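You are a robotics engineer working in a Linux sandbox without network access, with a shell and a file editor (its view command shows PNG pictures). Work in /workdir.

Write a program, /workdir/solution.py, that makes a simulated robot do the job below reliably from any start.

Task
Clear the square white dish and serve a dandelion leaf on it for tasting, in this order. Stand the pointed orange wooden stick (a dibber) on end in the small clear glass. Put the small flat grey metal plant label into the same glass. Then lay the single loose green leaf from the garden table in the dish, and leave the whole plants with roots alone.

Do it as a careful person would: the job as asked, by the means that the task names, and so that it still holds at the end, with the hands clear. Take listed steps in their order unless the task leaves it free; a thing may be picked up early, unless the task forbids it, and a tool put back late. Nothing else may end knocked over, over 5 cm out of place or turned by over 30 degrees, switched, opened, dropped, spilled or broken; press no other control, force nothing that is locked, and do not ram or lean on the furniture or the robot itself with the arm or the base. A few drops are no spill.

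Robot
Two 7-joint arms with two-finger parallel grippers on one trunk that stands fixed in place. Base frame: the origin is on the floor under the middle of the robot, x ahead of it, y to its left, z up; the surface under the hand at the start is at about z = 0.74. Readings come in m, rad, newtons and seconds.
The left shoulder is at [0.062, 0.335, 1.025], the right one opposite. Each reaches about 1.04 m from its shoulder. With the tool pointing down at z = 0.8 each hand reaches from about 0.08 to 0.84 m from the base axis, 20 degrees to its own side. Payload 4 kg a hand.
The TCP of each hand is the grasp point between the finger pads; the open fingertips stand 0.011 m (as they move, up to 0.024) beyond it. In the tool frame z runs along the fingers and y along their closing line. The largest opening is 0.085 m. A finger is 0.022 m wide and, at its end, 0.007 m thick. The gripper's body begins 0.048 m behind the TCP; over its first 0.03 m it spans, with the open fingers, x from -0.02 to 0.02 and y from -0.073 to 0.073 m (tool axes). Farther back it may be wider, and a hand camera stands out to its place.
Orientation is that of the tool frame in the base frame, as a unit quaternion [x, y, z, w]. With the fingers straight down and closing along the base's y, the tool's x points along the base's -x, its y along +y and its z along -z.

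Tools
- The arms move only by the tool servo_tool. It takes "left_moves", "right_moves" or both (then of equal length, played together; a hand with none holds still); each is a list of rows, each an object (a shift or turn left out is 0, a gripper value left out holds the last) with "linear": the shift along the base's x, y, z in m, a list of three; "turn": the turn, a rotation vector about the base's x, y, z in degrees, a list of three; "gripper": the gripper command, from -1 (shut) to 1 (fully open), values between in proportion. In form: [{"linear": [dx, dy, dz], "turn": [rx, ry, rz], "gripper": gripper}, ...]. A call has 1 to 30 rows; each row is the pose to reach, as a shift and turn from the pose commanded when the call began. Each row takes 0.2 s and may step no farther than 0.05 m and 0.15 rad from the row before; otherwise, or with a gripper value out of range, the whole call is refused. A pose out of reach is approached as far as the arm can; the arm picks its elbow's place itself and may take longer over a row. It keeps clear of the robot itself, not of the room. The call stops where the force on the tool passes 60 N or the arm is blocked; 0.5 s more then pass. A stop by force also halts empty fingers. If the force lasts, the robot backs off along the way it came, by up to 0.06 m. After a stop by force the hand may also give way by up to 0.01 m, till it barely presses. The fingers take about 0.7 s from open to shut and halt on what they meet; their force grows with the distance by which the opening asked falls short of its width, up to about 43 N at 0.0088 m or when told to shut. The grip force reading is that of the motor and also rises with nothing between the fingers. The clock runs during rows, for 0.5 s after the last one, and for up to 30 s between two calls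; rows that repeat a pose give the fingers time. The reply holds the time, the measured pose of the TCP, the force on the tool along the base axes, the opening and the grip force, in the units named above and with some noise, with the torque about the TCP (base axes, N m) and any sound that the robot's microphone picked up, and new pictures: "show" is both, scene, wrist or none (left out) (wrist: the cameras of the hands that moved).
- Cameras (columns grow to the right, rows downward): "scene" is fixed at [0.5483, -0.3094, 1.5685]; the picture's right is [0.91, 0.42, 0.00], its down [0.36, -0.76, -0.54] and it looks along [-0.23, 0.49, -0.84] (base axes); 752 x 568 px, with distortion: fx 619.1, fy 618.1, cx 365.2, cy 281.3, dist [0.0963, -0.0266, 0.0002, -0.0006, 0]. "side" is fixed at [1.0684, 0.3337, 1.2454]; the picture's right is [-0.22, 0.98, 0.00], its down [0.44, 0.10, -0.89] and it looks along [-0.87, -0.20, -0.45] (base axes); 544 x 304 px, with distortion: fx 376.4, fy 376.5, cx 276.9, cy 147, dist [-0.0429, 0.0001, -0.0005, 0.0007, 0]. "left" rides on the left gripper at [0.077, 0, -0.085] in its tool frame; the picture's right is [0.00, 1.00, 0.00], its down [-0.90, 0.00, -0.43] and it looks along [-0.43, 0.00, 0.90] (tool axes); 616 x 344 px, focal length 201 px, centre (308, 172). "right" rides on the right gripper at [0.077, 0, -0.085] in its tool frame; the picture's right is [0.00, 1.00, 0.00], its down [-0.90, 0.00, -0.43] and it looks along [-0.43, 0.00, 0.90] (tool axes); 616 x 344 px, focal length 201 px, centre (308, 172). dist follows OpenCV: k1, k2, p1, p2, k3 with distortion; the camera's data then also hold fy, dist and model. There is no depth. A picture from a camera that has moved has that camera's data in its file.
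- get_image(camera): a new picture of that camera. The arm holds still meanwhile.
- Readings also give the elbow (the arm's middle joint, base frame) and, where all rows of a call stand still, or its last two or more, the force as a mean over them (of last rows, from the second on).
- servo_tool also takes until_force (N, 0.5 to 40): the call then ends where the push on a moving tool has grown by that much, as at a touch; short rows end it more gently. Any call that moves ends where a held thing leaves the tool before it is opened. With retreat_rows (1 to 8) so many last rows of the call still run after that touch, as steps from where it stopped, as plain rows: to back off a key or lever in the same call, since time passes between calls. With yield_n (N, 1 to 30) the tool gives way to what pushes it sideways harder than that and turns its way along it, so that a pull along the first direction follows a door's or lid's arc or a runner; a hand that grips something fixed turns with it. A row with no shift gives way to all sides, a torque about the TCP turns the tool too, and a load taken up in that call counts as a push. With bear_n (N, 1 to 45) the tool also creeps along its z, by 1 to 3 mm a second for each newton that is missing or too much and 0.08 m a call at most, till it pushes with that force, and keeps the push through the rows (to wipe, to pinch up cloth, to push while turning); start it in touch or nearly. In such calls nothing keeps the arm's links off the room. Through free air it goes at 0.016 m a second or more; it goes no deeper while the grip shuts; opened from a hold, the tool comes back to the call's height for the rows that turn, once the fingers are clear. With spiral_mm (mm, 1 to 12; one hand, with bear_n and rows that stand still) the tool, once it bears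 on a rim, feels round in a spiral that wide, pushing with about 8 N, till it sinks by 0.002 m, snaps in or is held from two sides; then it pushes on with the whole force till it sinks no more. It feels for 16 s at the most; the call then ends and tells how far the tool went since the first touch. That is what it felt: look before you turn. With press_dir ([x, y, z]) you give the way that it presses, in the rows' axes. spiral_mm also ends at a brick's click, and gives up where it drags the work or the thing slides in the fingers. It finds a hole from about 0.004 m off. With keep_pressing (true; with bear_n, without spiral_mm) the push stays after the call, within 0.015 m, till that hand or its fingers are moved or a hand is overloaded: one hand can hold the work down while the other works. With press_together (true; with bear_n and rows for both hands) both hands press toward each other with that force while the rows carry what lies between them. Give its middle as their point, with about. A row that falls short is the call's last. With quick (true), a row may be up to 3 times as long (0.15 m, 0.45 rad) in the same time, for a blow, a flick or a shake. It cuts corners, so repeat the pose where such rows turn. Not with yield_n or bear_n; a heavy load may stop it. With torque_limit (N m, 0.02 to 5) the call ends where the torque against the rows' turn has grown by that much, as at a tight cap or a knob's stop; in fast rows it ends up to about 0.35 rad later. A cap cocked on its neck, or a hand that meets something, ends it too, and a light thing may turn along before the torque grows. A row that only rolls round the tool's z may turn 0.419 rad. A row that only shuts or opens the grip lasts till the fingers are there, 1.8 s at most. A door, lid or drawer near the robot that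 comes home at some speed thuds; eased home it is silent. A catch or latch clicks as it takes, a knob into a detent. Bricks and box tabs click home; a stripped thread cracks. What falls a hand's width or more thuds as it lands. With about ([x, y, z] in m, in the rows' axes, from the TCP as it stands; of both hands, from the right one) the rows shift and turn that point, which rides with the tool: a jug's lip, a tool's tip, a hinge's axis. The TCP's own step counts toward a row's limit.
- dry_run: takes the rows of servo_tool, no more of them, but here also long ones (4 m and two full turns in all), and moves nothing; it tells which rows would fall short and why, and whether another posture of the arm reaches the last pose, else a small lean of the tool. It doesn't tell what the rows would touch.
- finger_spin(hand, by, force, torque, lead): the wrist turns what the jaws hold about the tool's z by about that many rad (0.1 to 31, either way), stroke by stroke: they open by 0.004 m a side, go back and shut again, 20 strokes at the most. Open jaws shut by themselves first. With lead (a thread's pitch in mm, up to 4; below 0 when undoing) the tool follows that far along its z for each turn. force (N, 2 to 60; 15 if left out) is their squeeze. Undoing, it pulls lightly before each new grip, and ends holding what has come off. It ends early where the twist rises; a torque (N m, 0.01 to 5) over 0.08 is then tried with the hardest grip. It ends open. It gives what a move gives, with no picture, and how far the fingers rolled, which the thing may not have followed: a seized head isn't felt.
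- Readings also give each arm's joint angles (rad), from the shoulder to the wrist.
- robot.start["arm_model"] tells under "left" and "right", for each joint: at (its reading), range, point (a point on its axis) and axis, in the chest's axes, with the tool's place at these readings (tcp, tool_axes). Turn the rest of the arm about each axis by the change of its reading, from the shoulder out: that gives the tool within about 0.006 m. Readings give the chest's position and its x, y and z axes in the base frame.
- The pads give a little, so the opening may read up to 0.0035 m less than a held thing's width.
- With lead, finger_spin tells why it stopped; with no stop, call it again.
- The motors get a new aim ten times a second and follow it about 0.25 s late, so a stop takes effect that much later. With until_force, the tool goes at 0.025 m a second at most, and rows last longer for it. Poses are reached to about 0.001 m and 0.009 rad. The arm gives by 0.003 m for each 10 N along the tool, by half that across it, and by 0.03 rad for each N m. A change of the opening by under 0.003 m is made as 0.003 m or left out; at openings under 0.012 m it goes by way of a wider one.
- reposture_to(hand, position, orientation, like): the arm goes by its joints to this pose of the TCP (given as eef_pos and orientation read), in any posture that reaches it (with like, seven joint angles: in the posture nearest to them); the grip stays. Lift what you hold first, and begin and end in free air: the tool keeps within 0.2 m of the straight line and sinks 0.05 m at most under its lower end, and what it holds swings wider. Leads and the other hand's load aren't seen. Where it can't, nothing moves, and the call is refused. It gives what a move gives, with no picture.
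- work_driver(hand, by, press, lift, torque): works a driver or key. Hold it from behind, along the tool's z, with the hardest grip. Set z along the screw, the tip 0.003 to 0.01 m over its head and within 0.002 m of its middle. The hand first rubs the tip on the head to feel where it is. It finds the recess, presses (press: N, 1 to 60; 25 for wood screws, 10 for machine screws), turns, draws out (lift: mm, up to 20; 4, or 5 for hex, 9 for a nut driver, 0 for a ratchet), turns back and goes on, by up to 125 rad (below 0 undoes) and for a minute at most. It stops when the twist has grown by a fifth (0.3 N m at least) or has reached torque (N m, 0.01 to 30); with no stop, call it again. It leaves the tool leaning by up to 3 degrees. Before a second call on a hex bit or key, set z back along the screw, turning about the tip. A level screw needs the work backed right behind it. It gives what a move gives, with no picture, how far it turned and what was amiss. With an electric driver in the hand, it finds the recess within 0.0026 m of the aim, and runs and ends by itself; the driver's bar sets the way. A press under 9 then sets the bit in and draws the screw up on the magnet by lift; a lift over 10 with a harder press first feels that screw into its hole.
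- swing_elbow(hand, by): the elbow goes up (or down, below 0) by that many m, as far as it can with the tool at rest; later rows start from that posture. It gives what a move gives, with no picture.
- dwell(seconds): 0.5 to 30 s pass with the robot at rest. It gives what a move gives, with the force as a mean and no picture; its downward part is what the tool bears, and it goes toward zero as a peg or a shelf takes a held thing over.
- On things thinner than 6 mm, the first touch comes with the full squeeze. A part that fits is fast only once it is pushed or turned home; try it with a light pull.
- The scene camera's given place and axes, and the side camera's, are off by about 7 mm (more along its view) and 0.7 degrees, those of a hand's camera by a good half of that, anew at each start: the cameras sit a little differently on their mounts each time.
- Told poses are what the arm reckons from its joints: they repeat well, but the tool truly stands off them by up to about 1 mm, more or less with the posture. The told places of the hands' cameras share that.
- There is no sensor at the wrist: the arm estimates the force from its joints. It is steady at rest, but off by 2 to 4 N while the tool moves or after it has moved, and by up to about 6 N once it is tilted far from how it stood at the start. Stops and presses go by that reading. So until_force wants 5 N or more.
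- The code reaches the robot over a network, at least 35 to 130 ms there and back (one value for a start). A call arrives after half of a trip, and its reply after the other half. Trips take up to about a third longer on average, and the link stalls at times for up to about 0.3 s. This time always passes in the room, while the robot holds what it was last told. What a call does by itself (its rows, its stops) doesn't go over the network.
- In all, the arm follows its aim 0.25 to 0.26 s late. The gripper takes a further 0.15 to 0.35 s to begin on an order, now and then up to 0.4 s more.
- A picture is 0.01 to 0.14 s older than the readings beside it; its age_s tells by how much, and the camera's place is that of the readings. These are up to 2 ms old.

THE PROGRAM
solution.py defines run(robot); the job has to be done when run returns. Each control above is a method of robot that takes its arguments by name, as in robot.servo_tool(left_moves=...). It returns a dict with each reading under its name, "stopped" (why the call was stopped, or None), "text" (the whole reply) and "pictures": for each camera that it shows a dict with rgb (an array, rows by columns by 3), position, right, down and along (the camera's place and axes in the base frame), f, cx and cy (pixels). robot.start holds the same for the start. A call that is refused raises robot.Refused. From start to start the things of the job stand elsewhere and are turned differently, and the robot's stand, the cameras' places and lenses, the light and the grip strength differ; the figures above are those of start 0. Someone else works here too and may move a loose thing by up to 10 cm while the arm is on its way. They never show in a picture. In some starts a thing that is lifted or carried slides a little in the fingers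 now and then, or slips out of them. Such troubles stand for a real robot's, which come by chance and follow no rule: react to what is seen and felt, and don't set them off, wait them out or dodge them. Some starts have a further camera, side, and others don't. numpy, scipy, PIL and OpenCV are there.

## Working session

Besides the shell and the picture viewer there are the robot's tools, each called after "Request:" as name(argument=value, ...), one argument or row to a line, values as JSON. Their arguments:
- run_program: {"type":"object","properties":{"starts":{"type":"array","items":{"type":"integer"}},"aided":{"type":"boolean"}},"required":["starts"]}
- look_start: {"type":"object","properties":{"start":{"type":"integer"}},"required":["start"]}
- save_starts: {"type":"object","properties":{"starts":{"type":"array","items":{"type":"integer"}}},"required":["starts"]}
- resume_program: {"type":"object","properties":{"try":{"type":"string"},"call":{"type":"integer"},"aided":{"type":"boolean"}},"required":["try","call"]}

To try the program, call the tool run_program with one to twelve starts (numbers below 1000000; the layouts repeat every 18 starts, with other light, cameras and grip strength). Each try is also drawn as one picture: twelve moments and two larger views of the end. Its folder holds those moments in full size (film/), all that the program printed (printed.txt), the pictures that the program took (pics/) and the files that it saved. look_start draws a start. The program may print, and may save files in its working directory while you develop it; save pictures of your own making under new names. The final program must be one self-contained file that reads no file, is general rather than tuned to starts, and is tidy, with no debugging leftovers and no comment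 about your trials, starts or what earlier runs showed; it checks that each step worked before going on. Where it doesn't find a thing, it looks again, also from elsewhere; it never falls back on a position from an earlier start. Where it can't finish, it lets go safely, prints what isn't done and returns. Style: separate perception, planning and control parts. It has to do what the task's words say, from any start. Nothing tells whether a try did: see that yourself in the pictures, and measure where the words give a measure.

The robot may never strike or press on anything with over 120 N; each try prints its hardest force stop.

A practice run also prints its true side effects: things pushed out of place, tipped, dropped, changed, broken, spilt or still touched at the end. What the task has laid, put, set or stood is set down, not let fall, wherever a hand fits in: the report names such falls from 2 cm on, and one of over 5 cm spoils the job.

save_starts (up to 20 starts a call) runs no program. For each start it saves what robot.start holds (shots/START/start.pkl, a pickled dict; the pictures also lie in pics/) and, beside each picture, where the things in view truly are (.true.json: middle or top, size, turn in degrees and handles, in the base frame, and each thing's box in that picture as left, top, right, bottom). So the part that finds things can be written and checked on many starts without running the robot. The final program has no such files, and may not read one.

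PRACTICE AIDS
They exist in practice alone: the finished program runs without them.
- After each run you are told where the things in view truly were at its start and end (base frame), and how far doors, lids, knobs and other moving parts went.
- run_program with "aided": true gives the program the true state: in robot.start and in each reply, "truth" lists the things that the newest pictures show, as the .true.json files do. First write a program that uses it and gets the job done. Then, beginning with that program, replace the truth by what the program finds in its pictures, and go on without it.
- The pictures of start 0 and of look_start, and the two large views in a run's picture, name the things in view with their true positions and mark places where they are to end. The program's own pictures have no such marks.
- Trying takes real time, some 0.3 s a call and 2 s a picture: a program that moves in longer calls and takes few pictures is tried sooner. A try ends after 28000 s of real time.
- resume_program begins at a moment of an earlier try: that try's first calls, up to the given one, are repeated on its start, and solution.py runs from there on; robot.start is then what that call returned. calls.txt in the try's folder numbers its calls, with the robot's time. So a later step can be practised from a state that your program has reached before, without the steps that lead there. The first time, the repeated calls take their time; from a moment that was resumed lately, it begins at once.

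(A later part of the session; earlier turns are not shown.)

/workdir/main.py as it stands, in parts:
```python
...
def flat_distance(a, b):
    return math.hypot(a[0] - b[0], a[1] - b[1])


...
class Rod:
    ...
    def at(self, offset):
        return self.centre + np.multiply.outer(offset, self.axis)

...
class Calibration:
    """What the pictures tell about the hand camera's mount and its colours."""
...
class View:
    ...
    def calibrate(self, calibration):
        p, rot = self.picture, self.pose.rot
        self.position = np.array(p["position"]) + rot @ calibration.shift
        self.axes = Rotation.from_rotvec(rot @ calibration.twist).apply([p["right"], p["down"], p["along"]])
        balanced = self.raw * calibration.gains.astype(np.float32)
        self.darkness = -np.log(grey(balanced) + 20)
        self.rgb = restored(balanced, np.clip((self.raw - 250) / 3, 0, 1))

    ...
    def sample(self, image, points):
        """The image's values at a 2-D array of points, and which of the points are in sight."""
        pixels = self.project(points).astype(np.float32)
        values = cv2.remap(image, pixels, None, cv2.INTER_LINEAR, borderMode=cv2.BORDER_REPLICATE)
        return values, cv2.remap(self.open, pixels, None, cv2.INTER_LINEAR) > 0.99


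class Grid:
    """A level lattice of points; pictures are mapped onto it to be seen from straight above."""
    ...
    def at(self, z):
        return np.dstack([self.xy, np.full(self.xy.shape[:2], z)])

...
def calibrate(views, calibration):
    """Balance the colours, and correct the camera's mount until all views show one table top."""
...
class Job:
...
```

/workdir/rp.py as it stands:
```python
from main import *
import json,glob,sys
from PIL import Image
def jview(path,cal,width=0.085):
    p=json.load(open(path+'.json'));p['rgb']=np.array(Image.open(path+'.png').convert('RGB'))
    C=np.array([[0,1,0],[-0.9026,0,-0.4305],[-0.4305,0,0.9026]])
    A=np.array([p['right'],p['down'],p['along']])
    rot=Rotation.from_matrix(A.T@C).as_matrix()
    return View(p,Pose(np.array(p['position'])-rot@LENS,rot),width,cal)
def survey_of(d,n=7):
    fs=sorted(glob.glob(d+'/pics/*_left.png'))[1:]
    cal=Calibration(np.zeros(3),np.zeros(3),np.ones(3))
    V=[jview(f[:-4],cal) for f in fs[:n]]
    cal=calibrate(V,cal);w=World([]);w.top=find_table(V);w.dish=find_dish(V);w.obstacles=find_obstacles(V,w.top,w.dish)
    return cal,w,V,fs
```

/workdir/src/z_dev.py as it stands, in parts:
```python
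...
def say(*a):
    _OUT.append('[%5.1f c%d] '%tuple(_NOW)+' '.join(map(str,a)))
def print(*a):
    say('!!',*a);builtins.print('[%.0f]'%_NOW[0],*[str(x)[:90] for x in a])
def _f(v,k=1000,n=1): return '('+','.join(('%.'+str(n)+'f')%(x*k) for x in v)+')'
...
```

Request:
run_program(
  starts=[252,253,254,255,256,257,258,259,260,261,262,263],
)

```text
start 252: the program ran to its end; ended at 242 s after 150 calls; force stops 0; side effects: none; picture: runs/070_start252/film.png
truly, at the start (base frame, m): wooden dibber middle [0.48, 0.163, 0.76], turned 161.0 degrees; small glass top [0.343, 0.22, 0.749], turned -33.0 degrees; zinc plant label middle [0.514, 0.171, 0.747], turned -22.0 degrees; dandelion leaf middle [0.47, -0.121, 0.741], its own corners [[0.418, -0.068, 0.741], [0.481, -0.165, 0.743], [0.514, -0.154, 0.743], [0.423, -0.064, 0.741]], 100% lying open; dish top [0.527, 0.191, 0.746], turned 71.0 degrees; twine spool middle [0.506, 0.086, 0.778], turned 90.0 degrees; wooden salad bowl middle [0.715, 0.51, 0.795], turned 90.0 degrees; twine end middle [0.552, 0.082, 0.752]; short twine middle [0.591, 0.027, 0.741]; small glass middle [0.343, 0.22, 0.769], turned -33.0 degrees; square dish middle [0.527, 0.191, 0.749], turned 71.0 degrees; twine coil middle [0.592, 0.114, 0.742]; cigarette stub middle [0.661, 0.096, 0.76], turned 98.0 degrees; cigarette stub middle [0.668, 0.086, 0.753], turned 170.0 degrees; cigarette stub middle [0.675, 0.098, 0.76], turned 78.0 degrees; cigarette stub middle [0.667, 0.108, 0.753], turned 174.0 degrees
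truly, at the end (base frame, m): wooden dibber middle [0.324, 0.224, 0.812], turned 165.0 degrees; small glass top [0.343, 0.22, 0.749], turned -33.0 degrees; zinc plant label middle [0.345, 0.212, 0.771], turned 17.0 degrees; dandelion leaf middle [0.528, 0.196, 0.749], its own corners [[0.489, 0.256, 0.75], [0.529, 0.152, 0.747], [0.564, 0.155, 0.752], [0.492, 0.256, 0.756]], 100% lying open; dish top [0.527, 0.192, 0.746], turned 71.0 degrees; square dish middle [0.527, 0.192, 0.749], turned 71.0 degrees; twine spool middle [0.506, 0.086, 0.778], turned 90.0 degrees; small glass middle [0.343, 0.22, 0.769], turned -33.0 degrees; twine end middle [0.552, 0.082, 0.752]; twine coil middle [0.592, 0.114, 0.742]; cigarette stub middle [0.661, 0.096, 0.76], turned 98.0 degrees; cigarette stub middle [0.672, 0.119, 0.753], turned -178.0 degrees; cigarette stub middle [0.667, 0.108, 0.753], turned 174.0 degrees; cigarette stub middle [0.675, 0.098, 0.76], turned 78.0 degrees; ashtray middle [0.67, 0.102, 0.753], turned 90.0 degrees; cigarette stub middle [0.674, 0.097, 0.753], turned -174.0 degrees
a move was cut short: stopped in row 4 (left hand): the held thing left the tool; the commanded pose is now the measured one
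The job is done.

start 253: the program ran to its end; ended at 200 s after 126 calls; force stops 0; side effects: none; picture: runs/070_start253/film.png
truly, at the start (base frame, m): wooden dibber middle [0.53, 0.162, 0.76], turned 161.0 degrees; small glass top [0.39, 0.251, 0.749], turned -46.0 degrees; zinc plant label middle [0.565, 0.171, 0.747], turned -22.0 degrees; dandelion leaf middle [0.52, -0.121, 0.741], its own corners [[0.468, -0.068, 0.741], [0.531, -0.165, 0.743], [0.564, -0.154, 0.743], [0.473, -0.064, 0.741]], 100% lying open; dish top [0.578, 0.191, 0.746], turned 71.0 degrees; twine spool middle [0.556, 0.086, 0.778], turned 90.0 degrees; small glass middle [0.39, 0.251, 0.769], turned -46.0 degrees; twine end middle [0.602, 0.082, 0.752]; short twine middle [0.641, 0.027, 0.741]
truly, at the end (base frame, m): wooden dibber middle [0.37, 0.256, 0.811], turned 167.0 degrees; small glass top [0.39, 0.251, 0.749], turned -46.0 degrees; zinc plant label middle [0.391, 0.244, 0.771], turned 9.0 degrees; dandelion leaf middle [0.574, 0.194, 0.751], its own corners [[0.538, 0.255, 0.762], [0.574, 0.15, 0.748], [0.609, 0.151, 0.75], [0.536, 0.251, 0.767]], 100% lying open; dish top [0.577, 0.192, 0.746], turned 71.0 degrees; square dish middle [0.577, 0.192, 0.749], turned 71.0 degrees; twine spool middle [0.556, 0.086, 0.778], turned 90.0 degrees; twine end middle [0.602, 0.082, 0.752]; small glass middle [0.39, 0.251, 0.769], turned -46.0 degrees; twine coil middle [0.642, 0.114, 0.742]; cigarette stub middle [0.711, 0.096, 0.76], turned 98.0 degrees; cigarette stub middle [0.722, 0.119, 0.753], turned -178.0 degrees; cigarette stub middle [0.717, 0.108, 0.753], turned 174.0 degrees; cigarette stub middle [0.725, 0.098, 0.76], turned 78.0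 degrees; ashtray middle [0.72, 0.102, 0.753], turned 90.0 degrees; cigarette stub middle [0.724, 0.097, 0.753], turned -174.0 degrees
The job is done.

start 254: the program ran to its end; ended at 255 s after 150 calls; force stops 0; side effects: none; picture: runs/070_start254/film.png
truly, at the start (base frame, m): wooden dibber middle [0.48, 0.113, 0.76], turned 161.0 degrees; small glass top [0.461, 0.417, 0.749], turned 66.0 degrees; zinc plant label middle [0.514, 0.121, 0.747], turned -22.0 degrees; dandelion leaf middle [0.47, -0.171, 0.741], its own corners [[0.418, -0.118, 0.741], [0.481, -0.215, 0.743], [0.514, -0.204, 0.743], [0.423, -0.114, 0.741]], 100% lying open; dish top [0.527, 0.141, 0.746], turned 71.0 degrees; small glass middle [0.461, 0.417, 0.769], turned 66.0 degrees; twine spool middle [0.506, 0.036, 0.778], turned 90.0 degrees; twine end middle [0.552, 0.032, 0.752]; square dish middle [0.527, 0.141, 0.749], turned 71.0 degrees; short twine middle [0.591, -0.023, 0.741]; twine coil middle [0.592, 0.064, 0.742]; wooden salad bowl middle [0.715, 0.46, 0.795], turned 90.0 degrees; cigarette stub middle [0.661, 0.046, 0.76], turned 98.0 degrees; cigarette stub middle [0.668, 0.036, 0.753], turned 170.0 degrees; cigarette stub middle [0.675, 0.048, 0.76], turned 78.0 degrees; cigarette stub middle [0.667, 0.058, 0.753], turned 174.0 degrees
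truly, at the end (base frame, m): wooden dibber middle [0.453, 0.435, 0.812], turned 122.0 degrees; small glass top [0.461, 0.417, 0.749], turned 66.0 degrees; zinc plant label middle [0.458, 0.412, 0.77], turned -28.0 degrees; dandelion leaf middle [0.525, 0.146, 0.75], its own corners [[0.492, 0.209, 0.755], [0.523, 0.102, 0.747], [0.558, 0.102, 0.752], [0.491, 0.206, 0.761]], 100% lying open; dish top [0.526, 0.142, 0.746], turned 71.0 degrees; square dish middle [0.526, 0.142, 0.749], turned 71.0 degrees; twine spool middle [0.506, 0.036, 0.778], turned 90.0 degrees; twine end middle [0.552, 0.032, 0.752]; twine coil middle [0.592, 0.064, 0.742]; cigarette stub middle [0.661, 0.046, 0.76], turned 98.0 degrees; cigarette stub middle [0.672, 0.069, 0.753], turned -178.0 degrees; cigarette stub middle [0.667, 0.058, 0.753], turned 174.0 degrees; cigarette stub middle [0.675, 0.048, 0.76], turned 78.0 degrees; ashtray middle [0.67, 0.052, 0.753], turned 90.0 degrees; cigarette stub middle [0.674, 0.047, 0.753], turned -174.0 degrees; cigarette stub middle [0.668, 0.036, 0.753], turned 170.0 degrees
a move was cut short: stopped in row 5 (left hand): the held thing left the tool; the commanded pose is now the measured one
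The job is done.

start 255: the program ran to its end; ended at 250 s after 152 calls; force stops 0; side effects: none; picture: runs/070_start255/film.png
truly, at the start (base frame, m): wooden dibber middle [0.53, 0.112, 0.76], turned 161.0 degrees; small glass top [0.54, 0.392, 0.749], turned -116.0 degrees; zinc plant label middle [0.565, 0.121, 0.747], turned -22.0 degrees; dandelion leaf middle [0.52, -0.171, 0.741], its own corners [[0.468, -0.118, 0.741], [0.531, -0.215, 0.743], [0.564, -0.204, 0.743], [0.473, -0.114, 0.741]], 100% lying open; dish top [0.578, 0.141, 0.746], turned 71.0 degrees; small glass middle [0.54, 0.392, 0.769], turned -116.0 degrees; twine spool middle [0.556, 0.036, 0.778], turned 90.0 degrees; wooden salad bowl middle [0.765, 0.46, 0.795], turned 90.0 degrees; twine end middle [0.602, 0.032, 0.752]; square dish middle [0.577, 0.141, 0.749], turned 71.0 degrees; short twine middle [0.641, -0.023, 0.741]; twine coil middle [0.642, 0.064, 0.742]
truly, at the end (base frame, m): wooden dibber middle [0.533, 0.41, 0.812], turned 105.0 degrees; small glass top [0.54, 0.392, 0.749], turned -116.0 degrees; zinc plant label middle [0.535, 0.386, 0.771], turned -41.0 degrees; dandelion leaf middle [0.572, 0.144, 0.749], its own corners [[0.542, 0.208, 0.747], [0.566, 0.101, 0.75], [0.601, 0.098, 0.749], [0.544, 0.208, 0.753]], 100% lying open; dish top [0.577, 0.141, 0.746], turned 71.0 degrees; square dish middle [0.577, 0.141, 0.749], turned 71.0 degrees; twine spool middle [0.556, 0.036, 0.778], turned 90.0 degrees; twine end middle [0.602, 0.032, 0.752]; twine coil middle [0.642, 0.064, 0.742]; cigarette stub middle [0.711, 0.046, 0.76], turned 98.0 degrees; cigarette stub middle [0.722, 0.069, 0.753], turned -178.0 degrees; cigarette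 stub middle [0.717, 0.058, 0.753], turned 174.0 degrees; cigarette stub middle [0.725, 0.048, 0.76], turned 78.0 degrees; small glass middle [0.54, 0.392, 0.769], turned -116.0 degrees; ashtray middle [0.72, 0.052, 0.753], turned 90.0 degrees; cigarette stub middle [0.724, 0.047, 0.753], turned -174.0 degrees
a move was cut short: stopped in row 5 (left hand): the held thing left the tool; the commanded pose is now the measured one
The job is done.

start 256: the program ran to its end; ended at 208 s after 127 calls; force stops 0; side effects: none; picture: runs/070_start256/film.png
truly, at the start (base frame, m): wooden dibber middle [0.48, 0.163, 0.76], turned 161.0 degrees; small glass top [0.313, 0.055, 0.749], turned 9.0 degrees; zinc plant label middle [0.514, 0.171, 0.747], turned -22.0 degrees; dandelion leaf middle [0.47, -0.121, 0.741], its own corners [[0.418, -0.068, 0.741], [0.481, -0.165, 0.743], [0.514, -0.154, 0.743], [0.423, -0.064, 0.741]], 100% lying open; dish top [0.527, 0.191, 0.746], turned 71.0 degrees; twine spool middle [0.506, 0.086, 0.778], turned 90.0 degrees; small glass middle [0.313, 0.055, 0.769], turned 9.0 degrees; twine end middle [0.552, 0.082, 0.752]; short twine middle [0.591, 0.027, 0.741]; square dish middle [0.527, 0.191, 0.749], turned 71.0 degrees; twine coil middle [0.592, 0.114, 0.742]; cigarette stub middle [0.661, 0.096, 0.76], turned 98.0 degrees; cigarette stub middle [0.668, 0.086, 0.753], turned 170.0 degrees; cigarette stub middle [0.675, 0.098, 0.76], turned 78.0 degrees; cigarette stub middle [0.674, 0.097, 0.753], turned -174.0 degrees; cigarette stub middle [0.667, 0.108, 0.753], turned 174.0 degrees
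truly, at the end (base frame, m): wooden dibber middle [0.294, 0.06, 0.812], turned 165.0 degrees; small glass top [0.313, 0.055, 0.749], turned 9.0 degrees; zinc plant label middle [0.313, 0.056, 0.777], turned -19.0 degrees; dandelion leaf middle [0.521, 0.194, 0.749], its own corners [[0.492, 0.26, 0.748], [0.516, 0.15, 0.747], [0.551, 0.148, 0.752], [0.49, 0.258, 0.753]], 100% lying open; dish top [0.527, 0.191, 0.746], turned 71.0 degrees; square dish middle [0.527, 0.191, 0.749], turned 71.0 degrees; twine spool middle [0.506, 0.086, 0.778], turned 90.0 degrees; twine end middle [0.552, 0.082, 0.752]; twine coil middle [0.592, 0.114, 0.742]; cigarette stub middle [0.661, 0.096, 0.76], turned 98.0 degrees; cigarette stub middle [0.672, 0.119, 0.753], turned -178.0 degrees; cigarette stub middle [0.667, 0.108, 0.753], turned 174.0 degrees; cigarette stub middle [0.675, 0.098, 0.76], turned 78.0 degrees; ashtray middle [0.67, 0.102, 0.753], turned 90.0 degrees; cigarette stub middle [0.674, 0.097, 0.753], turned -174.0 degrees; cigarette stub middle [0.668, 0.086, 0.753], turned 170.0 degrees
The job is done.

start 257: the program ran to its end; ended at 336 s after 218 calls; force stops 0; side effects: none; picture: runs/070_start257/film.png
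truly, at the start (base frame, m): wooden dibber middle [0.48, 0.162, 0.76], turned 161.0 degrees; small glass top [0.514, 0.43, 0.749], turned 143.0 degrees; zinc plant label middle [0.515, 0.171, 0.747], turned -22.0 degrees; dandelion leaf middle [0.47, -0.121, 0.741], its own corners [[0.418, -0.068, 0.741], [0.481, -0.165, 0.743], [0.514, -0.154, 0.743], [0.423, -0.064, 0.741]], 100% lying open; dish top [0.528, 0.191, 0.746], turned 71.0 degrees; twine spool middle [0.506, 0.086, 0.778], turned 90.0 degrees; twine end middle [0.552, 0.082, 0.752]; short twine middle [0.591, 0.027, 0.741]; small glass middle [0.514, 0.43, 0.769], turned 143.0 degrees; twine coil middle [0.592, 0.114, 0.742]; wooden salad bowl middle [0.715, 0.51, 0.795], turned 90.0 degrees; cigarette stub middle [0.661, 0.096, 0.76], turned 98.0 degrees; cigarette stub middle [0.668, 0.086, 0.753], turned 170.0 degrees; cigarette stub middle [0.675, 0.098, 0.76], turned 78.0 degrees; square dish middle [0.527, 0.191, 0.749], turned 71.0 degrees; cigarette stub middle [0.674, 0.097, 0.753], turned -174.0 degrees
truly, at the end (base frame, m): wooden dibber middle [0.515, 0.449, 0.812], turned 86.0 degrees; small glass top [0.514, 0.43, 0.749], turned 143.0 degrees; zinc plant label middle [0.507, 0.427, 0.771], turned -68.0 degrees; dandelion leaf middle [0.528, 0.192, 0.75], its own corners [[0.489, 0.252, 0.758], [0.531, 0.148, 0.747], [0.565, 0.152, 0.752], [0.487, 0.248, 0.762]], 100% lying open; dish top [0.528, 0.191, 0.746], turned 71.0 degrees; square dish middle [0.528, 0.191, 0.749], turned 71.0 degrees; twine spool middle [0.506, 0.086, 0.778], turned 90.0 degrees; twine end middle [0.552, 0.083, 0.752]; twine coil middle [0.592, 0.113, 0.742]; small glass middle [0.514, 0.43, 0.769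], turned 143.0 degrees; cigarette stub middle [0.661, 0.096, 0.76], turned 98.0 degrees; cigarette stub middle [0.672, 0.119, 0.753], turned -178.0 degrees; cigarette stub middle [0.667, 0.108, 0.753], turned 174.0 degrees; cigarette stub middle [0.675, 0.098, 0.76], turned 78.0 degrees; ashtray middle [0.67, 0.102, 0.753], turned 90.0 degrees; cigarette stub middle [0.674, 0.097, 0.753], turned -174.0 degrees
a move was cut short: stopped in row 4 (left hand): the held thing left the tool; the commanded pose is now the measured one
a move was cut short: stopped in row 5 (left hand): the held thing left the tool; the commanded pose is now the measured one
The job is done.

start 258: the program ran to its end; ended at 271 s after 168 calls; force stops 0; side effects: none; picture: runs/070_start258/film.png
truly, at the start (base frame, m): wooden dibber middle [0.48, 0.163, 0.76], turned 161.0 degrees; small glass top [0.46, 0.468, 0.749], turned 87.0 degrees; zinc plant label middle [0.514, 0.171, 0.747], turned -22.0 degrees; dandelion leaf middle [0.47, -0.121, 0.741], its own corners [[0.418, -0.068, 0.741], [0.481, -0.165, 0.743], [0.514, -0.154, 0.743], [0.423, -0.064, 0.741]], 100% lying open; dish top [0.527, 0.191, 0.746], turned 71.0 degrees; twine spool middle [0.506, 0.086, 0.778], turned 90.0 degrees; small glass middle [0.46, 0.468, 0.769], turned 87.0 degrees; twine end middle [0.552, 0.082, 0.752]; short twine middle [0.591, 0.027, 0.741]; square dish middle [0.527, 0.191, 0.749], turned 71.0 degrees; twine coil middle [0.592, 0.114, 0.742]; wooden salad bowl middle [0.715, 0.51, 0.795], turned 90.0 degrees; cigarette stub middle [0.661, 0.096, 0.76], turned 98.0 degrees; cigarette stub middle [0.668, 0.086, 0.753], turned 170.0 degrees; cigarette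 stub middle [0.675, 0.098, 0.76], turned 78.0 degrees; cigarette stub middle [0.667, 0.108, 0.753], turned 174.0 degrees
truly, at the end (base frame, m): wooden dibber middle [0.445, 0.48, 0.812], turned 137.0 degrees; small glass top [0.46, 0.468, 0.749], turned 87.0 degrees; zinc plant label middle [0.447, 0.43, 0.745], turned -62.0 degrees; dandelion leaf middle [0.52, 0.192, 0.75], its own corners [[0.484, 0.254, 0.756], [0.516, 0.149, 0.747], [0.551, 0.148, 0.751], [0.482, 0.249, 0.76]], 100% lying open; dish top [0.527, 0.192, 0.746], turned 71.0 degrees; square dish middle [0.527, 0.192, 0.749], turned 71.0 degrees; twine spool middle [0.506, 0.086, 0.778], turned 90.0 degrees; twine end middle [0.553, 0.081, 0.752]; twine coil middle [0.592, 0.114, 0.742]; cigarette stub middle [0.661, 0.096, 0.76], turned 98.0 degrees; cigarette stub middle [0.672, 0.119, 0.753], turned -178.0 degrees; cigarette stub middle [0.667, 0.108, 0.753], turned 174.0 degrees; cigarette stub middle [0.675, 0.098, 0.76], turned 78.0 degrees; ashtray middle [0.67, 0.102, 0.753], turned 90.0 degrees; cigarette stub middle [0.674, 0.097, 0.753], turned -174.0 degrees; cigarette stub middle [0.668, 0.086, 0.753], turned 170.0 degrees
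a move was cut short: stopped in row 11 (left hand): the held thing left the tool; the commanded pose is now the measured one
the label is nowhere to be seen
The job is done.

start 259: the program ran to its end; ended at 226 s after 133 calls; force stops 0; side effects: none; picture: runs/070_start259/film.png
truly, at the start (base frame, m): wooden dibber middle [0.43, 0.163, 0.76], turned 161.0 degrees; small glass top [0.3, 0.101, 0.749], turned 31.0 degrees; zinc plant label middle [0.464, 0.171, 0.747], turned -22.0 degrees; dandelion leaf middle [0.42, -0.121, 0.741], its own corners [[0.368, -0.068, 0.741], [0.431, -0.165, 0.743], [0.464, -0.154, 0.743], [0.373, -0.064, 0.741]], 100% lying open; dish top [0.477, 0.191, 0.746], turned 71.0 degrees; twine spool middle [0.456, 0.086, 0.778], turned 90.0 degrees; short twine middle [0.541, 0.027, 0.741]; twine end middle [0.502, 0.082, 0.752]; square dish middle [0.477, 0.191, 0.749], turned 71.0 degrees; small glass middle [0.3, 0.101, 0.769], turned 31.0 degrees; cigarette stub middle [0.611, 0.096, 0.76], turned 98.0 degrees; twine coil middle [0.542, 0.114, 0.742]; cigarette stub middle [0.618, 0.086, 0.753], turned 170.0 degrees; chopping board middle [0.664, -0.16, 0.744], turned -48.0 degrees; cigarette stub middle [0.625, 0.098, 0.76], turned 78.0 degrees; cigarette stub middle [0.624, 0.097, 0.753], turned -174.0 degrees
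truly, at the end (base frame, m): wooden dibber middle [0.282, 0.09, 0.812], turned -149.0 degrees; small glass top [0.3, 0.101, 0.749], turned 31.0 degrees; zinc plant label middle [0.3, 0.104, 0.771], turned -3.0 degrees; dandelion leaf middle [0.469, 0.192, 0.75], its own corners [[0.436, 0.256, 0.755], [0.466, 0.148, 0.748], [0.501, 0.148, 0.751], [0.436, 0.253, 0.761]], 100% lying open; dish top [0.477, 0.192, 0.746], turned 71.0 degrees; square dish middle [0.477, 0.192, 0.749], turned 71.0 degrees; twine spool middle [0.456, 0.086, 0.778], turned 90.0 degrees; twine end middle [0.502, 0.083, 0.752]; twine coil middle [0.542, 0.114, 0.742]; small glass middle [0.3, 0.101, 0.769], turned 31.0 degrees; cigarette stub middle [0.611, 0.096, 0.76], turned 98.0 degrees; cigarette stub middle [0.622, 0.119, 0.753], turned -178.0 degrees; cigarette stub middle [0.617, 0.108, 0.753], turned 174.0 degrees; cigarette stub middle [0.625, 0.098, 0.76], turned 78.0 degrees; ashtray middle [0.62, 0.102, 0.753], turned 90.0 degrees; cigarette stub middle [0.624, 0.097, 0.753], turned -174.0 degrees
The job is done.

start 260: the program ran to its end; ended at 218 s after 133 calls; force stops 0; side effects: none; picture: runs/070_start260/film.png
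truly, at the start (base frame, m): wooden dibber middle [0.43, 0.162, 0.76], turned 161.0 degrees; small glass top [0.363, 0.408, 0.749], turned -8.0 degrees; zinc plant label middle [0.465, 0.171, 0.747], turned -22.0 degrees; dandelion leaf middle [0.42, -0.121, 0.741], its own corners [[0.368, -0.068, 0.741], [0.431, -0.165, 0.743], [0.464, -0.154, 0.743], [0.373, -0.064, 0.741]], 100% lying open; dish top [0.478, 0.191, 0.746], turned 71.0 degrees; twine spool middle [0.456, 0.086, 0.778], turned 90.0 degrees; twine end middle [0.502, 0.082, 0.752]; wooden salad bowl middle [0.665, 0.51, 0.795], turned 90.0 degrees; short twine middle [0.541, 0.027, 0.741]; square dish middle [0.477, 0.191, 0.749], turned 71.0 degrees; twine coil middle [0.542, 0.114, 0.742]; small glass middle [0.363, 0.408, 0.769], turned -8.0 degrees; cigarette stub middle [0.611, 0.096, 0.76], turned 98.0 degrees; cigarette stub middle [0.618, 0.086, 0.753], turned 170.0 degrees; cigarette stub middle [0.625, 0.098, 0.76], turned 78.0 degrees; cigarette stub middle [0.617, 0.108, 0.753], turned 174.0 degrees
truly, at the end (base frame, m): wooden dibber middle [0.347, 0.419, 0.812], turned 150.0 degrees; small glass top [0.363, 0.408, 0.749], turned -8.0 degrees; zinc plant label middle [0.369, 0.409, 0.77], turned -81.0 degrees; dandelion leaf middle [0.47, 0.195, 0.75], its own corners [[0.44, 0.26, 0.753], [0.465, 0.151, 0.755], [0.5, 0.148, 0.747], [0.442, 0.259, 0.759]], 100% lying open; dish top [0.477, 0.191, 0.746], turned 71.0 degrees; square dish middle [0.477, 0.191, 0.749], turned 71.0 degrees; twine spool middle [0.456, 0.086, 0.778], turned 90.0 degrees; twine end middle [0.502, 0.082, 0.752]; twine coil middle [0.542, 0.114, 0.742]; small glass middle [0.363, 0.408, 0.769], turned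 -8.0 degrees; cigarette stub middle [0.611, 0.096, 0.76], turned 98.0 degrees; cigarette stub middle [0.622, 0.119, 0.753], turned -178.0 degrees; cigarette stub middle [0.617, 0.108, 0.753], turned 174.0 degrees; cigarette stub middle [0.625, 0.098, 0.76], turned 78.0 degrees; ashtray middle [0.62, 0.102, 0.753], turned 90.0 degrees; cigarette stub middle [0.624, 0.097, 0.753], turned -174.0 degrees
The job is done.

start 261: the program ran to its end; ended at 202 s after 126 calls; force stops 0; side effects: none; picture: runs/070_start261/film.png
truly, at the start (base frame, m): wooden dibber middle [0.48, 0.112, 0.76], turned 161.0 degrees; small glass top [0.312, 0.121, 0.749], turned -59.0 degrees; zinc plant label middle [0.515, 0.121, 0.747], turned -22.0 degrees; dandelion leaf middle [0.47, -0.171, 0.741], its own corners [[0.418, -0.118, 0.741], [0.481, -0.215, 0.743], [0.514, -0.204, 0.743], [0.423, -0.114, 0.741]], 100% lying open; dish top [0.528, 0.141, 0.746], turned 71.0 degrees; square dish middle [0.527, 0.141, 0.749], turned 71.0 degrees; twine spool middle [0.506, 0.036, 0.778], turned 90.0 degrees; small glass middle [0.312, 0.121, 0.769], turned -59.0 degrees; twine end middle [0.552, 0.032, 0.752]; short twine middle [0.591, -0.023, 0.741]; twine coil middle [0.592, 0.064, 0.742]; wooden salad bowl middle [0.715, 0.46, 0.795], turned 90.0 degrees; cigarette stub middle [0.672, 0.069, 0.753], turned -178.0 degrees; cigarette stub middle [0.661, 0.046, 0.76], turned 98.0 degrees; cigarette stub middle [0.667, 0.058, 0.753], turned 174.0 degrees; cigarette stub middle [0.675, 0.048, 0.76], turned 78.0 degrees
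truly, at the end (base frame, m): wooden dibber middle [0.293, 0.124, 0.812], turned 164.0 degrees; small glass top [0.312, 0.121, 0.749], turned -59.0 degrees; zinc plant label middle [0.316, 0.125, 0.769], turned -56.0 degrees; dandelion leaf middle [0.52, 0.145, 0.748], its own corners [[0.491, 0.211, 0.751], [0.517, 0.101, 0.749], [0.552, 0.101, 0.749], [0.492, 0.209, 0.757]], 100% lying open; dish top [0.524, 0.141, 0.746], turned 69.0 degrees; square dish middle [0.524, 0.141, 0.749], turned 69.0 degrees; twine spool middle [0.506, 0.036, 0.778], turned 90.0 degrees; twine end middle [0.552, 0.032, 0.752]; twine coil middle [0.592, 0.064, 0.742]; small glass middle [0.312, 0.121, 0.769], turned -59.0 degrees; cigarette stub middle [0.661, 0.046, 0.76], turned 98.0 degrees; cigarette stub middle [0.672, 0.069, 0.753], turned -178.0 degrees; cigarette stub middle [0.667, 0.058, 0.753], turned 174.0 degrees; cigarette stub middle [0.675, 0.048, 0.76], turned 78.0 degrees; ashtray middle [0.67, 0.052, 0.753], turned 90.0 degrees; cigarette stub middle [0.674, 0.047, 0.753], turned -174.0 degrees
The job is done.

start 262: the program ran to its end; ended at 257 s after 160 calls; force stops 0; side effects: none; picture: runs/070_start262/film.png
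truly, at the start (base frame, m): wooden dibber middle [0.48, 0.112, 0.76], turned 161.0 degrees; small glass top [0.507, 0.319, 0.749], turned 28.0 degrees; zinc plant label middle [0.515, 0.121, 0.747], turned -22.0 degrees; dandelion leaf middle [0.47, -0.171, 0.741], its own corners [[0.418, -0.118, 0.741], [0.481, -0.215, 0.743], [0.514, -0.204, 0.743], [0.423, -0.114, 0.741]], 100% lying open; dish top [0.528, 0.141, 0.746], turned 71.0 degrees; twine spool middle [0.506, 0.036, 0.778], turned 90.0 degrees; small glass middle [0.507, 0.319, 0.769], turned 28.0 degrees; twine end middle [0.552, 0.032, 0.752]; short twine middle [0.591, -0.023, 0.741]; wooden salad bowl middle [0.715, 0.46, 0.795], turned 90.0 degrees; twine coil middle [0.592, 0.064, 0.742]; cigarette stub middle [0.661, 0.046, 0.76], turned 98.0 degrees; square dish middle [0.527, 0.141, 0.749], turned 71.0 degrees; cigarette stub middle [0.668, 0.036, 0.753], turned 170.0 degrees; cigarette stub middle [0.675, 0.048, 0.76], turned 78.0 degrees; cigarette stub middle [0.667, 0.058, 0.753], turned 174.0 degrees
truly, at the end (base frame, m): wooden dibber middle [0.495, 0.334, 0.812], turned 136.0 degrees; small glass top [0.507, 0.319, 0.749], turned 28.0 degrees; zinc plant label middle [0.506, 0.316, 0.771], turned -12.0 degrees; dandelion leaf middle [0.5, 0.147, 0.749], its own corners [[0.471, 0.212, 0.758], [0.495, 0.103, 0.753], [0.529, 0.1, 0.746], [0.473, 0.209, 0.764]], 100% lying open; dish top [0.508, 0.145, 0.745], turned 67.0 degrees; square dish middle [0.508, 0.145, 0.747], turned 67.0 degrees; twine spool middle [0.506, 0.036, 0.778], turned 90.0 degrees; small glass middle [0.507, 0.319, 0.769], turned 28.0 degrees; twine end middle [0.552, 0.032, 0.752]; twine coil middle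 [0.592, 0.064, 0.742]; cigarette stub middle [0.661, 0.046, 0.76], turned 98.0 degrees; cigarette stub middle [0.672, 0.069, 0.753], turned -178.0 degrees; cigarette stub middle [0.667, 0.058, 0.753], turned 174.0 degrees; cigarette stub middle [0.675, 0.048, 0.76], turned 78.0 degrees; ashtray middle [0.67, 0.052, 0.753], turned 90.0 degrees; cigarette stub middle [0.674, 0.047, 0.753], turned -174.0 degrees
The job is done.

start 263: the program ran to its end; ended at 270 s after 170 calls; force stops 0; side effects: none; picture: runs/070_start263/film.png
truly, at the start (base frame, m): wooden dibber middle [0.48, 0.112, 0.76], turned 161.0 degrees; small glass top [0.34, 0.04, 0.749], turned -42.0 degrees; zinc plant label middle [0.515, 0.121, 0.747], turned -22.0 degrees; dandelion leaf middle [0.47, -0.171, 0.741], its own corners [[0.418, -0.118, 0.741], [0.481, -0.215, 0.743], [0.514, -0.204, 0.743], [0.423, -0.114, 0.741]], 100% lying open; dish top [0.528, 0.141, 0.746], turned 71.0 degrees; square dish middle [0.527, 0.141, 0.749], turned 71.0 degrees; twine spool middle [0.506, 0.036, 0.778], turned 90.0 degrees; twine end middle [0.552, 0.032, 0.752]; twine coil middle [0.592, 0.064, 0.742]; small glass middle [0.34, 0.04, 0.769], turned -42.0 degrees; cigarette stub middle [0.661, 0.046, 0.76], turned 98.0 degrees; cigarette stub middle [0.672, 0.069, 0.753], turned -178.0 degrees; cigarette stub middle [0.667, 0.058, 0.753], turned 174.0 degrees; cigarette stub middle [0.675, 0.048, 0.76], turned 78.0 degrees; ashtray middle [0.67, 0.052, 0.753], turned 90.0 degrees; cigarette stub middle [0.674, 0.047, 0.753], turned -174.0 degrees
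truly, at the end (base frame, m): wooden dibber middle [0.324, 0.03, 0.812], turned -149.0 degrees; small glass top [0.34, 0.04, 0.749], turned -42.0 degrees; zinc plant label middle [0.345, 0.036, 0.772], turned 51.0 degrees; dandelion leaf middle [0.519, 0.14, 0.752], its own corners [[0.488, 0.205, 0.751], [0.511, 0.097, 0.755], [0.546, 0.093, 0.759], [0.488, 0.203, 0.758]], 100% lying open; dish top [0.527, 0.141, 0.746], turned 71.0 degrees; square dish middle [0.527, 0.141, 0.749], turned 71.0 degrees; twine spool middle [0.506, 0.036, 0.778], turned 90.0 degrees; twine end middle [0.552, 0.032, 0.752]; twine coil middle [0.592, 0.064, 0.742]; cigarette stub middle [0.661, 0.046, 0.76], turned 98.0 degrees; cigarette stub middle [0.672, 0.069, 0.753], turned -178.0 degrees; cigarette stub middle [0.667, 0.058, 0.753], turned 174.0 degrees; cigarette stub middle [0.675, 0.048, 0.76], turned 78.0 degrees; ashtray middle [0.67, 0.052, 0.753], turned 90.0 degrees; cigarette stub middle [0.674, 0.047, 0.753], turned -174.0 degrees; small glass middle [0.34, 0.04, 0.769], turned -42.0 degrees
the label is nowhere to be seen
The job is done.
```

```bash
cd /workdir; python - <<'E'
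from PIL import Image
import glob
fs=sorted(glob.glob('runs/070_start258/pics/*_left.png'));print([f[-12:-9] for f in fs])
sel=fs[18:26]
im=Image.new('RGB',(616*2,344*4))
for i,f in enumerate(sel): im.paste(Image.open(f),((i%2)*616,(i//2)*344))
im.save('v.png');print([f[-12:-9] for f in sel])
E
sed -n 78,112p runs/070_start258/calls.txt | tr '\n' ';'
```

```text
['000', '002', '006', '010', '014', '017', '021', '024', '028', '032', '037', '048', '058', '062', '065', '069', '074', '096', '101', '115', '119', '122', '126', '129', '132', '136', '140', '143', '146', '150', '153', '157', '160', '166', '169', '172', '176', '179', '190', '198']
['101', '115', '119', '122', '126', '129', '132', '136']
78 133.0 s servo_tool;79 133.9 s dry_run;80 134.0 s dry_run;81 136.8 s servo_tool;82 137.6 s servo_tool;83 138.5 s dry_run;84 139.7 s servo_tool;85 141.9 s servo_tool;86 143.7 s servo_tool;87 145.3 s servo_tool;88 146.6 s dry_run;89 149.3 s servo_tool;90 151.1 s servo_tool;91 152.6 s servo_tool;92 152.7 s dry_run;93 156.3 s servo_tool;94 157.1 s servo_tool;95 157.3 s dry_run;96 160.3 s servo_tool;97 161.2 s servo_tool;98 161.3 s dry_run;99 165.1 s servo_tool;100 165.9 s servo_tool;101 166.9 s dry_run;102 169.7 s servo_tool;103 170.5 s servo_tool;104 171.5 s dry_run;105 173.1 s servo_tool;106 173.9 s servo_tool;107 175.2 s dry_run;108 178.2 s servo_tool;109 179.1 s servo_tool;110 180.2 s dry_run;111 185.2 s servo_tool;112 186.0 s servo_tool;
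```

View /workdir/v.png

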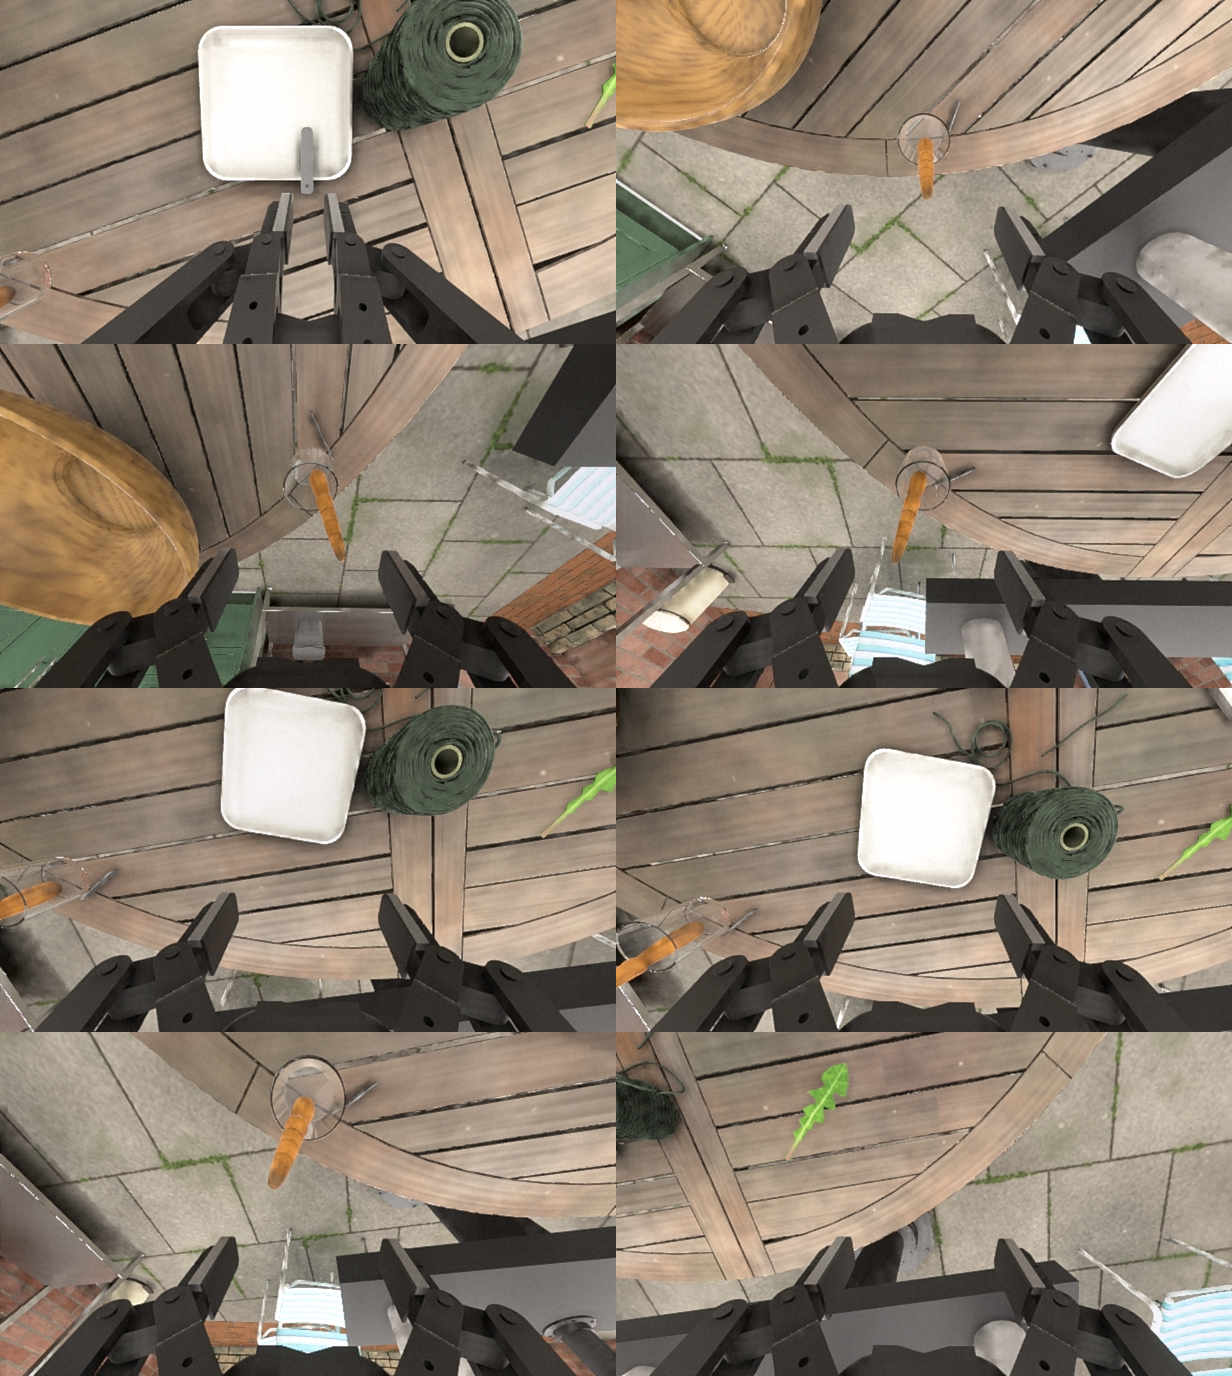

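```bash
cd /workdir; python - <<'E'
from PIL import Image
import glob,json,numpy as np
from rp import *
fs=sorted(glob.glob('runs/070_start262/pics/*_left.png'))[1:]
cal=Calibration(np.zeros(3),np.zeros(3),np.ones(3))
cal=calibrate([jview(f[:-4],cal) for f in fs[:7]],cal)
T=[];g=Grid((0.52,0.15),0.1,0.0008).at(0.75)
for f in fs[7:]:
    v=jview(f[:-4],cal)
    if flat_distance(v.position,(0.52,0.14))<0.11:
        a=v.sample(v.rgb,g)[0].clip(0,255).astype(np.uint8).copy();cv2.putText(a,f[-12:-9],(4,18),0,0.6,(255,255,0),2);T.append(a)
T=T[:15];T+=[0*T[0]]*(-len(T)%5)
Image.fromarray(np.vstack([np.hstack(T[i:i+5]) for i in range(0,len(T),5)])).save('v.png')
E
sed -n '/^def label_drags/,/^def label_drops/p' main.py
```

```text
def label_drags(world, label):
    """Ways to draw the label, under the shut fingers' low edge, to where it can be pinched."""
    options = []
    label = label if label.axis[2] > 0 else label.reversed()
    points = rod_points(label, LABEL_LENGTH)
    offsets = (0.0, -0.012, 0.012) if label.axis[2] < 0.05 else (-0.02,)
    for yaw, distance in itertools.product(range(0, 360, 30), (0.016, 0.032, 0.048)):
        shift = distance * direction(yaw)
        goal = resting_label(*(label.centre + shift)[:2], yaw_of(label.axis), world.dish)
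        level = abs(goal.axis[2]) < 0.02 and abs(goal.centre[2] - points[0, 2]) < 0.003
        way = np.vstack([points + shift / 2, points + shift])
        if not (level and world.headroom(way) > -0.001 and world.room(way) > 0.005 and label_pinches(world, goal)):
            continue
        space = min(world.room(points + shift), np.abs(world.dish.outside(points + shift)).min(), 0.04)
        for offset, swing, tilt in itertools.product(offsets, range(0, 360, 45), (-15, 15, -32, 32)):
            press = placing(tool(yaw_of(label.axis) + swing, tilt), low_edge(tilt), label.at(offset))
            poses = [press.shifted(0.04 * UP), press, press.shifted(shift)]
            if world.headroom(press.to_base(hand_points(0.0, True))) > 0 and world.hand_room(poses, 0.0) > 0.003:
                cost = (0.3 * distance + 0.5 * abs(offset) + 1e-4 * abs(swing % 180 - 90) + 2e-4 * abs(tilt)
                        + 0.01 * awkwardness(press))
                options.append((space - cost, poses))
    return ranked(options)


def label_perches(world, grasp, width):
    """Ways to lay the grasped label across the dish's rim, where one end overhangs and can be gripped deeply."""
    options = []
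    for side, aside in itertools.product(range(4), (-0.025, -0.012, 0.0, 0.012, 0.025)):
        yaw = world.dish.yaw + 90 * side
        middle = world.dish.centre + 0.0465 * direction(yaw) + aside * direction(yaw + 90)
        regrasp = label_grasp(resting_label(*middle[:2], yaw, world.dish), -30, 0)
        for label in (grasp.thing, grasp.thing.reversed()):
            lay = carried(grasp.pose, label, Rod(middle + (DISH_RIM + 0.004) * UP, direction(yaw)))
            lay = lay.shifted(max(0.002 - world.headroom(lay.to_base(hand_points(width, True))), 0.0) * UP)
            poses = [lay.shifted(0.025 * UP), lay]
            room = min(world.hand_room([regrasp], LABEL_OPENING), world.hand_room(poses, width))
            if room > 0.004:
                cost = (0.1 * flat_distance(middle, label.centre) + 1e-4 * abs(lay.heading() - grasp.pose.heading())
                        + 0.02 * (awkwardness(regrasp) + awkwardness(lay)))
                options.append((min(room, 0.015) - cost, poses))
    return ranked(options)


def label_grasp(label, tilt, roll, reach=0.023):
    rot = turn(label.axis, roll) @ tool(yaw_of(label.axis), tilt)
    return placing(rot, low_edge(tilt), label.at(reach) - 0.007 * UP)


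def label_grasps(world, label):
    """Deep grasps of the label's raised end."""
    options = []
    label = label if label.axis[2] > 0 else label.reversed()
    for tilt, roll, reach in itertools.product((-30, -22, -14, -38), (0, -10, 10), (0.023, 0.025, 0.027)):
        pose = label_grasp(label, tilt, roll, reach)
        room = world.hand_room([pose, pose.backed(0.025)], LABEL_OPENING)
        headroom = world.headroom(pose.to_base(hand_points(LABEL_OPENING, True)))
        if room > 0.002 and headroom > -0.001:
            cost = (2e-4 * abs(tilt + 30) + 3e-4 * abs(roll) + 0.5 * (reach - 0.023)
                    + 0.008 * awkwardness(pose.backed(0.04)))
            options.append((min(room, 0.01) + 2 * min(headroom, 0.001) - cost,
                            Grasp(pose.backed(0.04), pose, label)))
    return ranked(options)


def label_drops(world, held, present):
```

View /workdir/v.png

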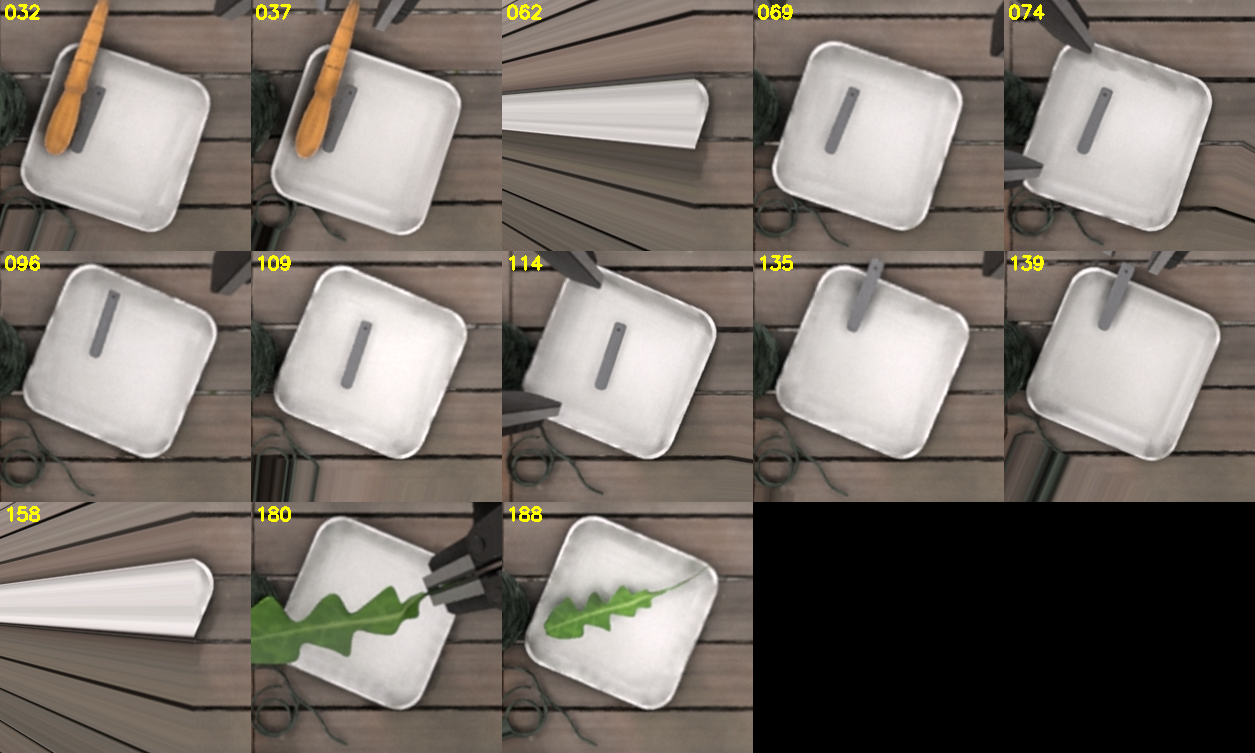

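```bash
cd /workdir; cat > xf1.py <<'E'

_cy=Job.carry_out
def _cy2(s,path,**k):
    _cy(s,path,**k);r=s.hand.reply
    if s.hand.pose.pos[2]<0.80: say('   moved',_f(r['left_eef_pos']),'w',r['left_width'],'gf',r['left_grip_force'],'F',r['left_contact_force'])
Job.carry_out=_cy2
E
cat main.py src/z_dev.py xf1.py > solution.py
```

```text
(no output)
```

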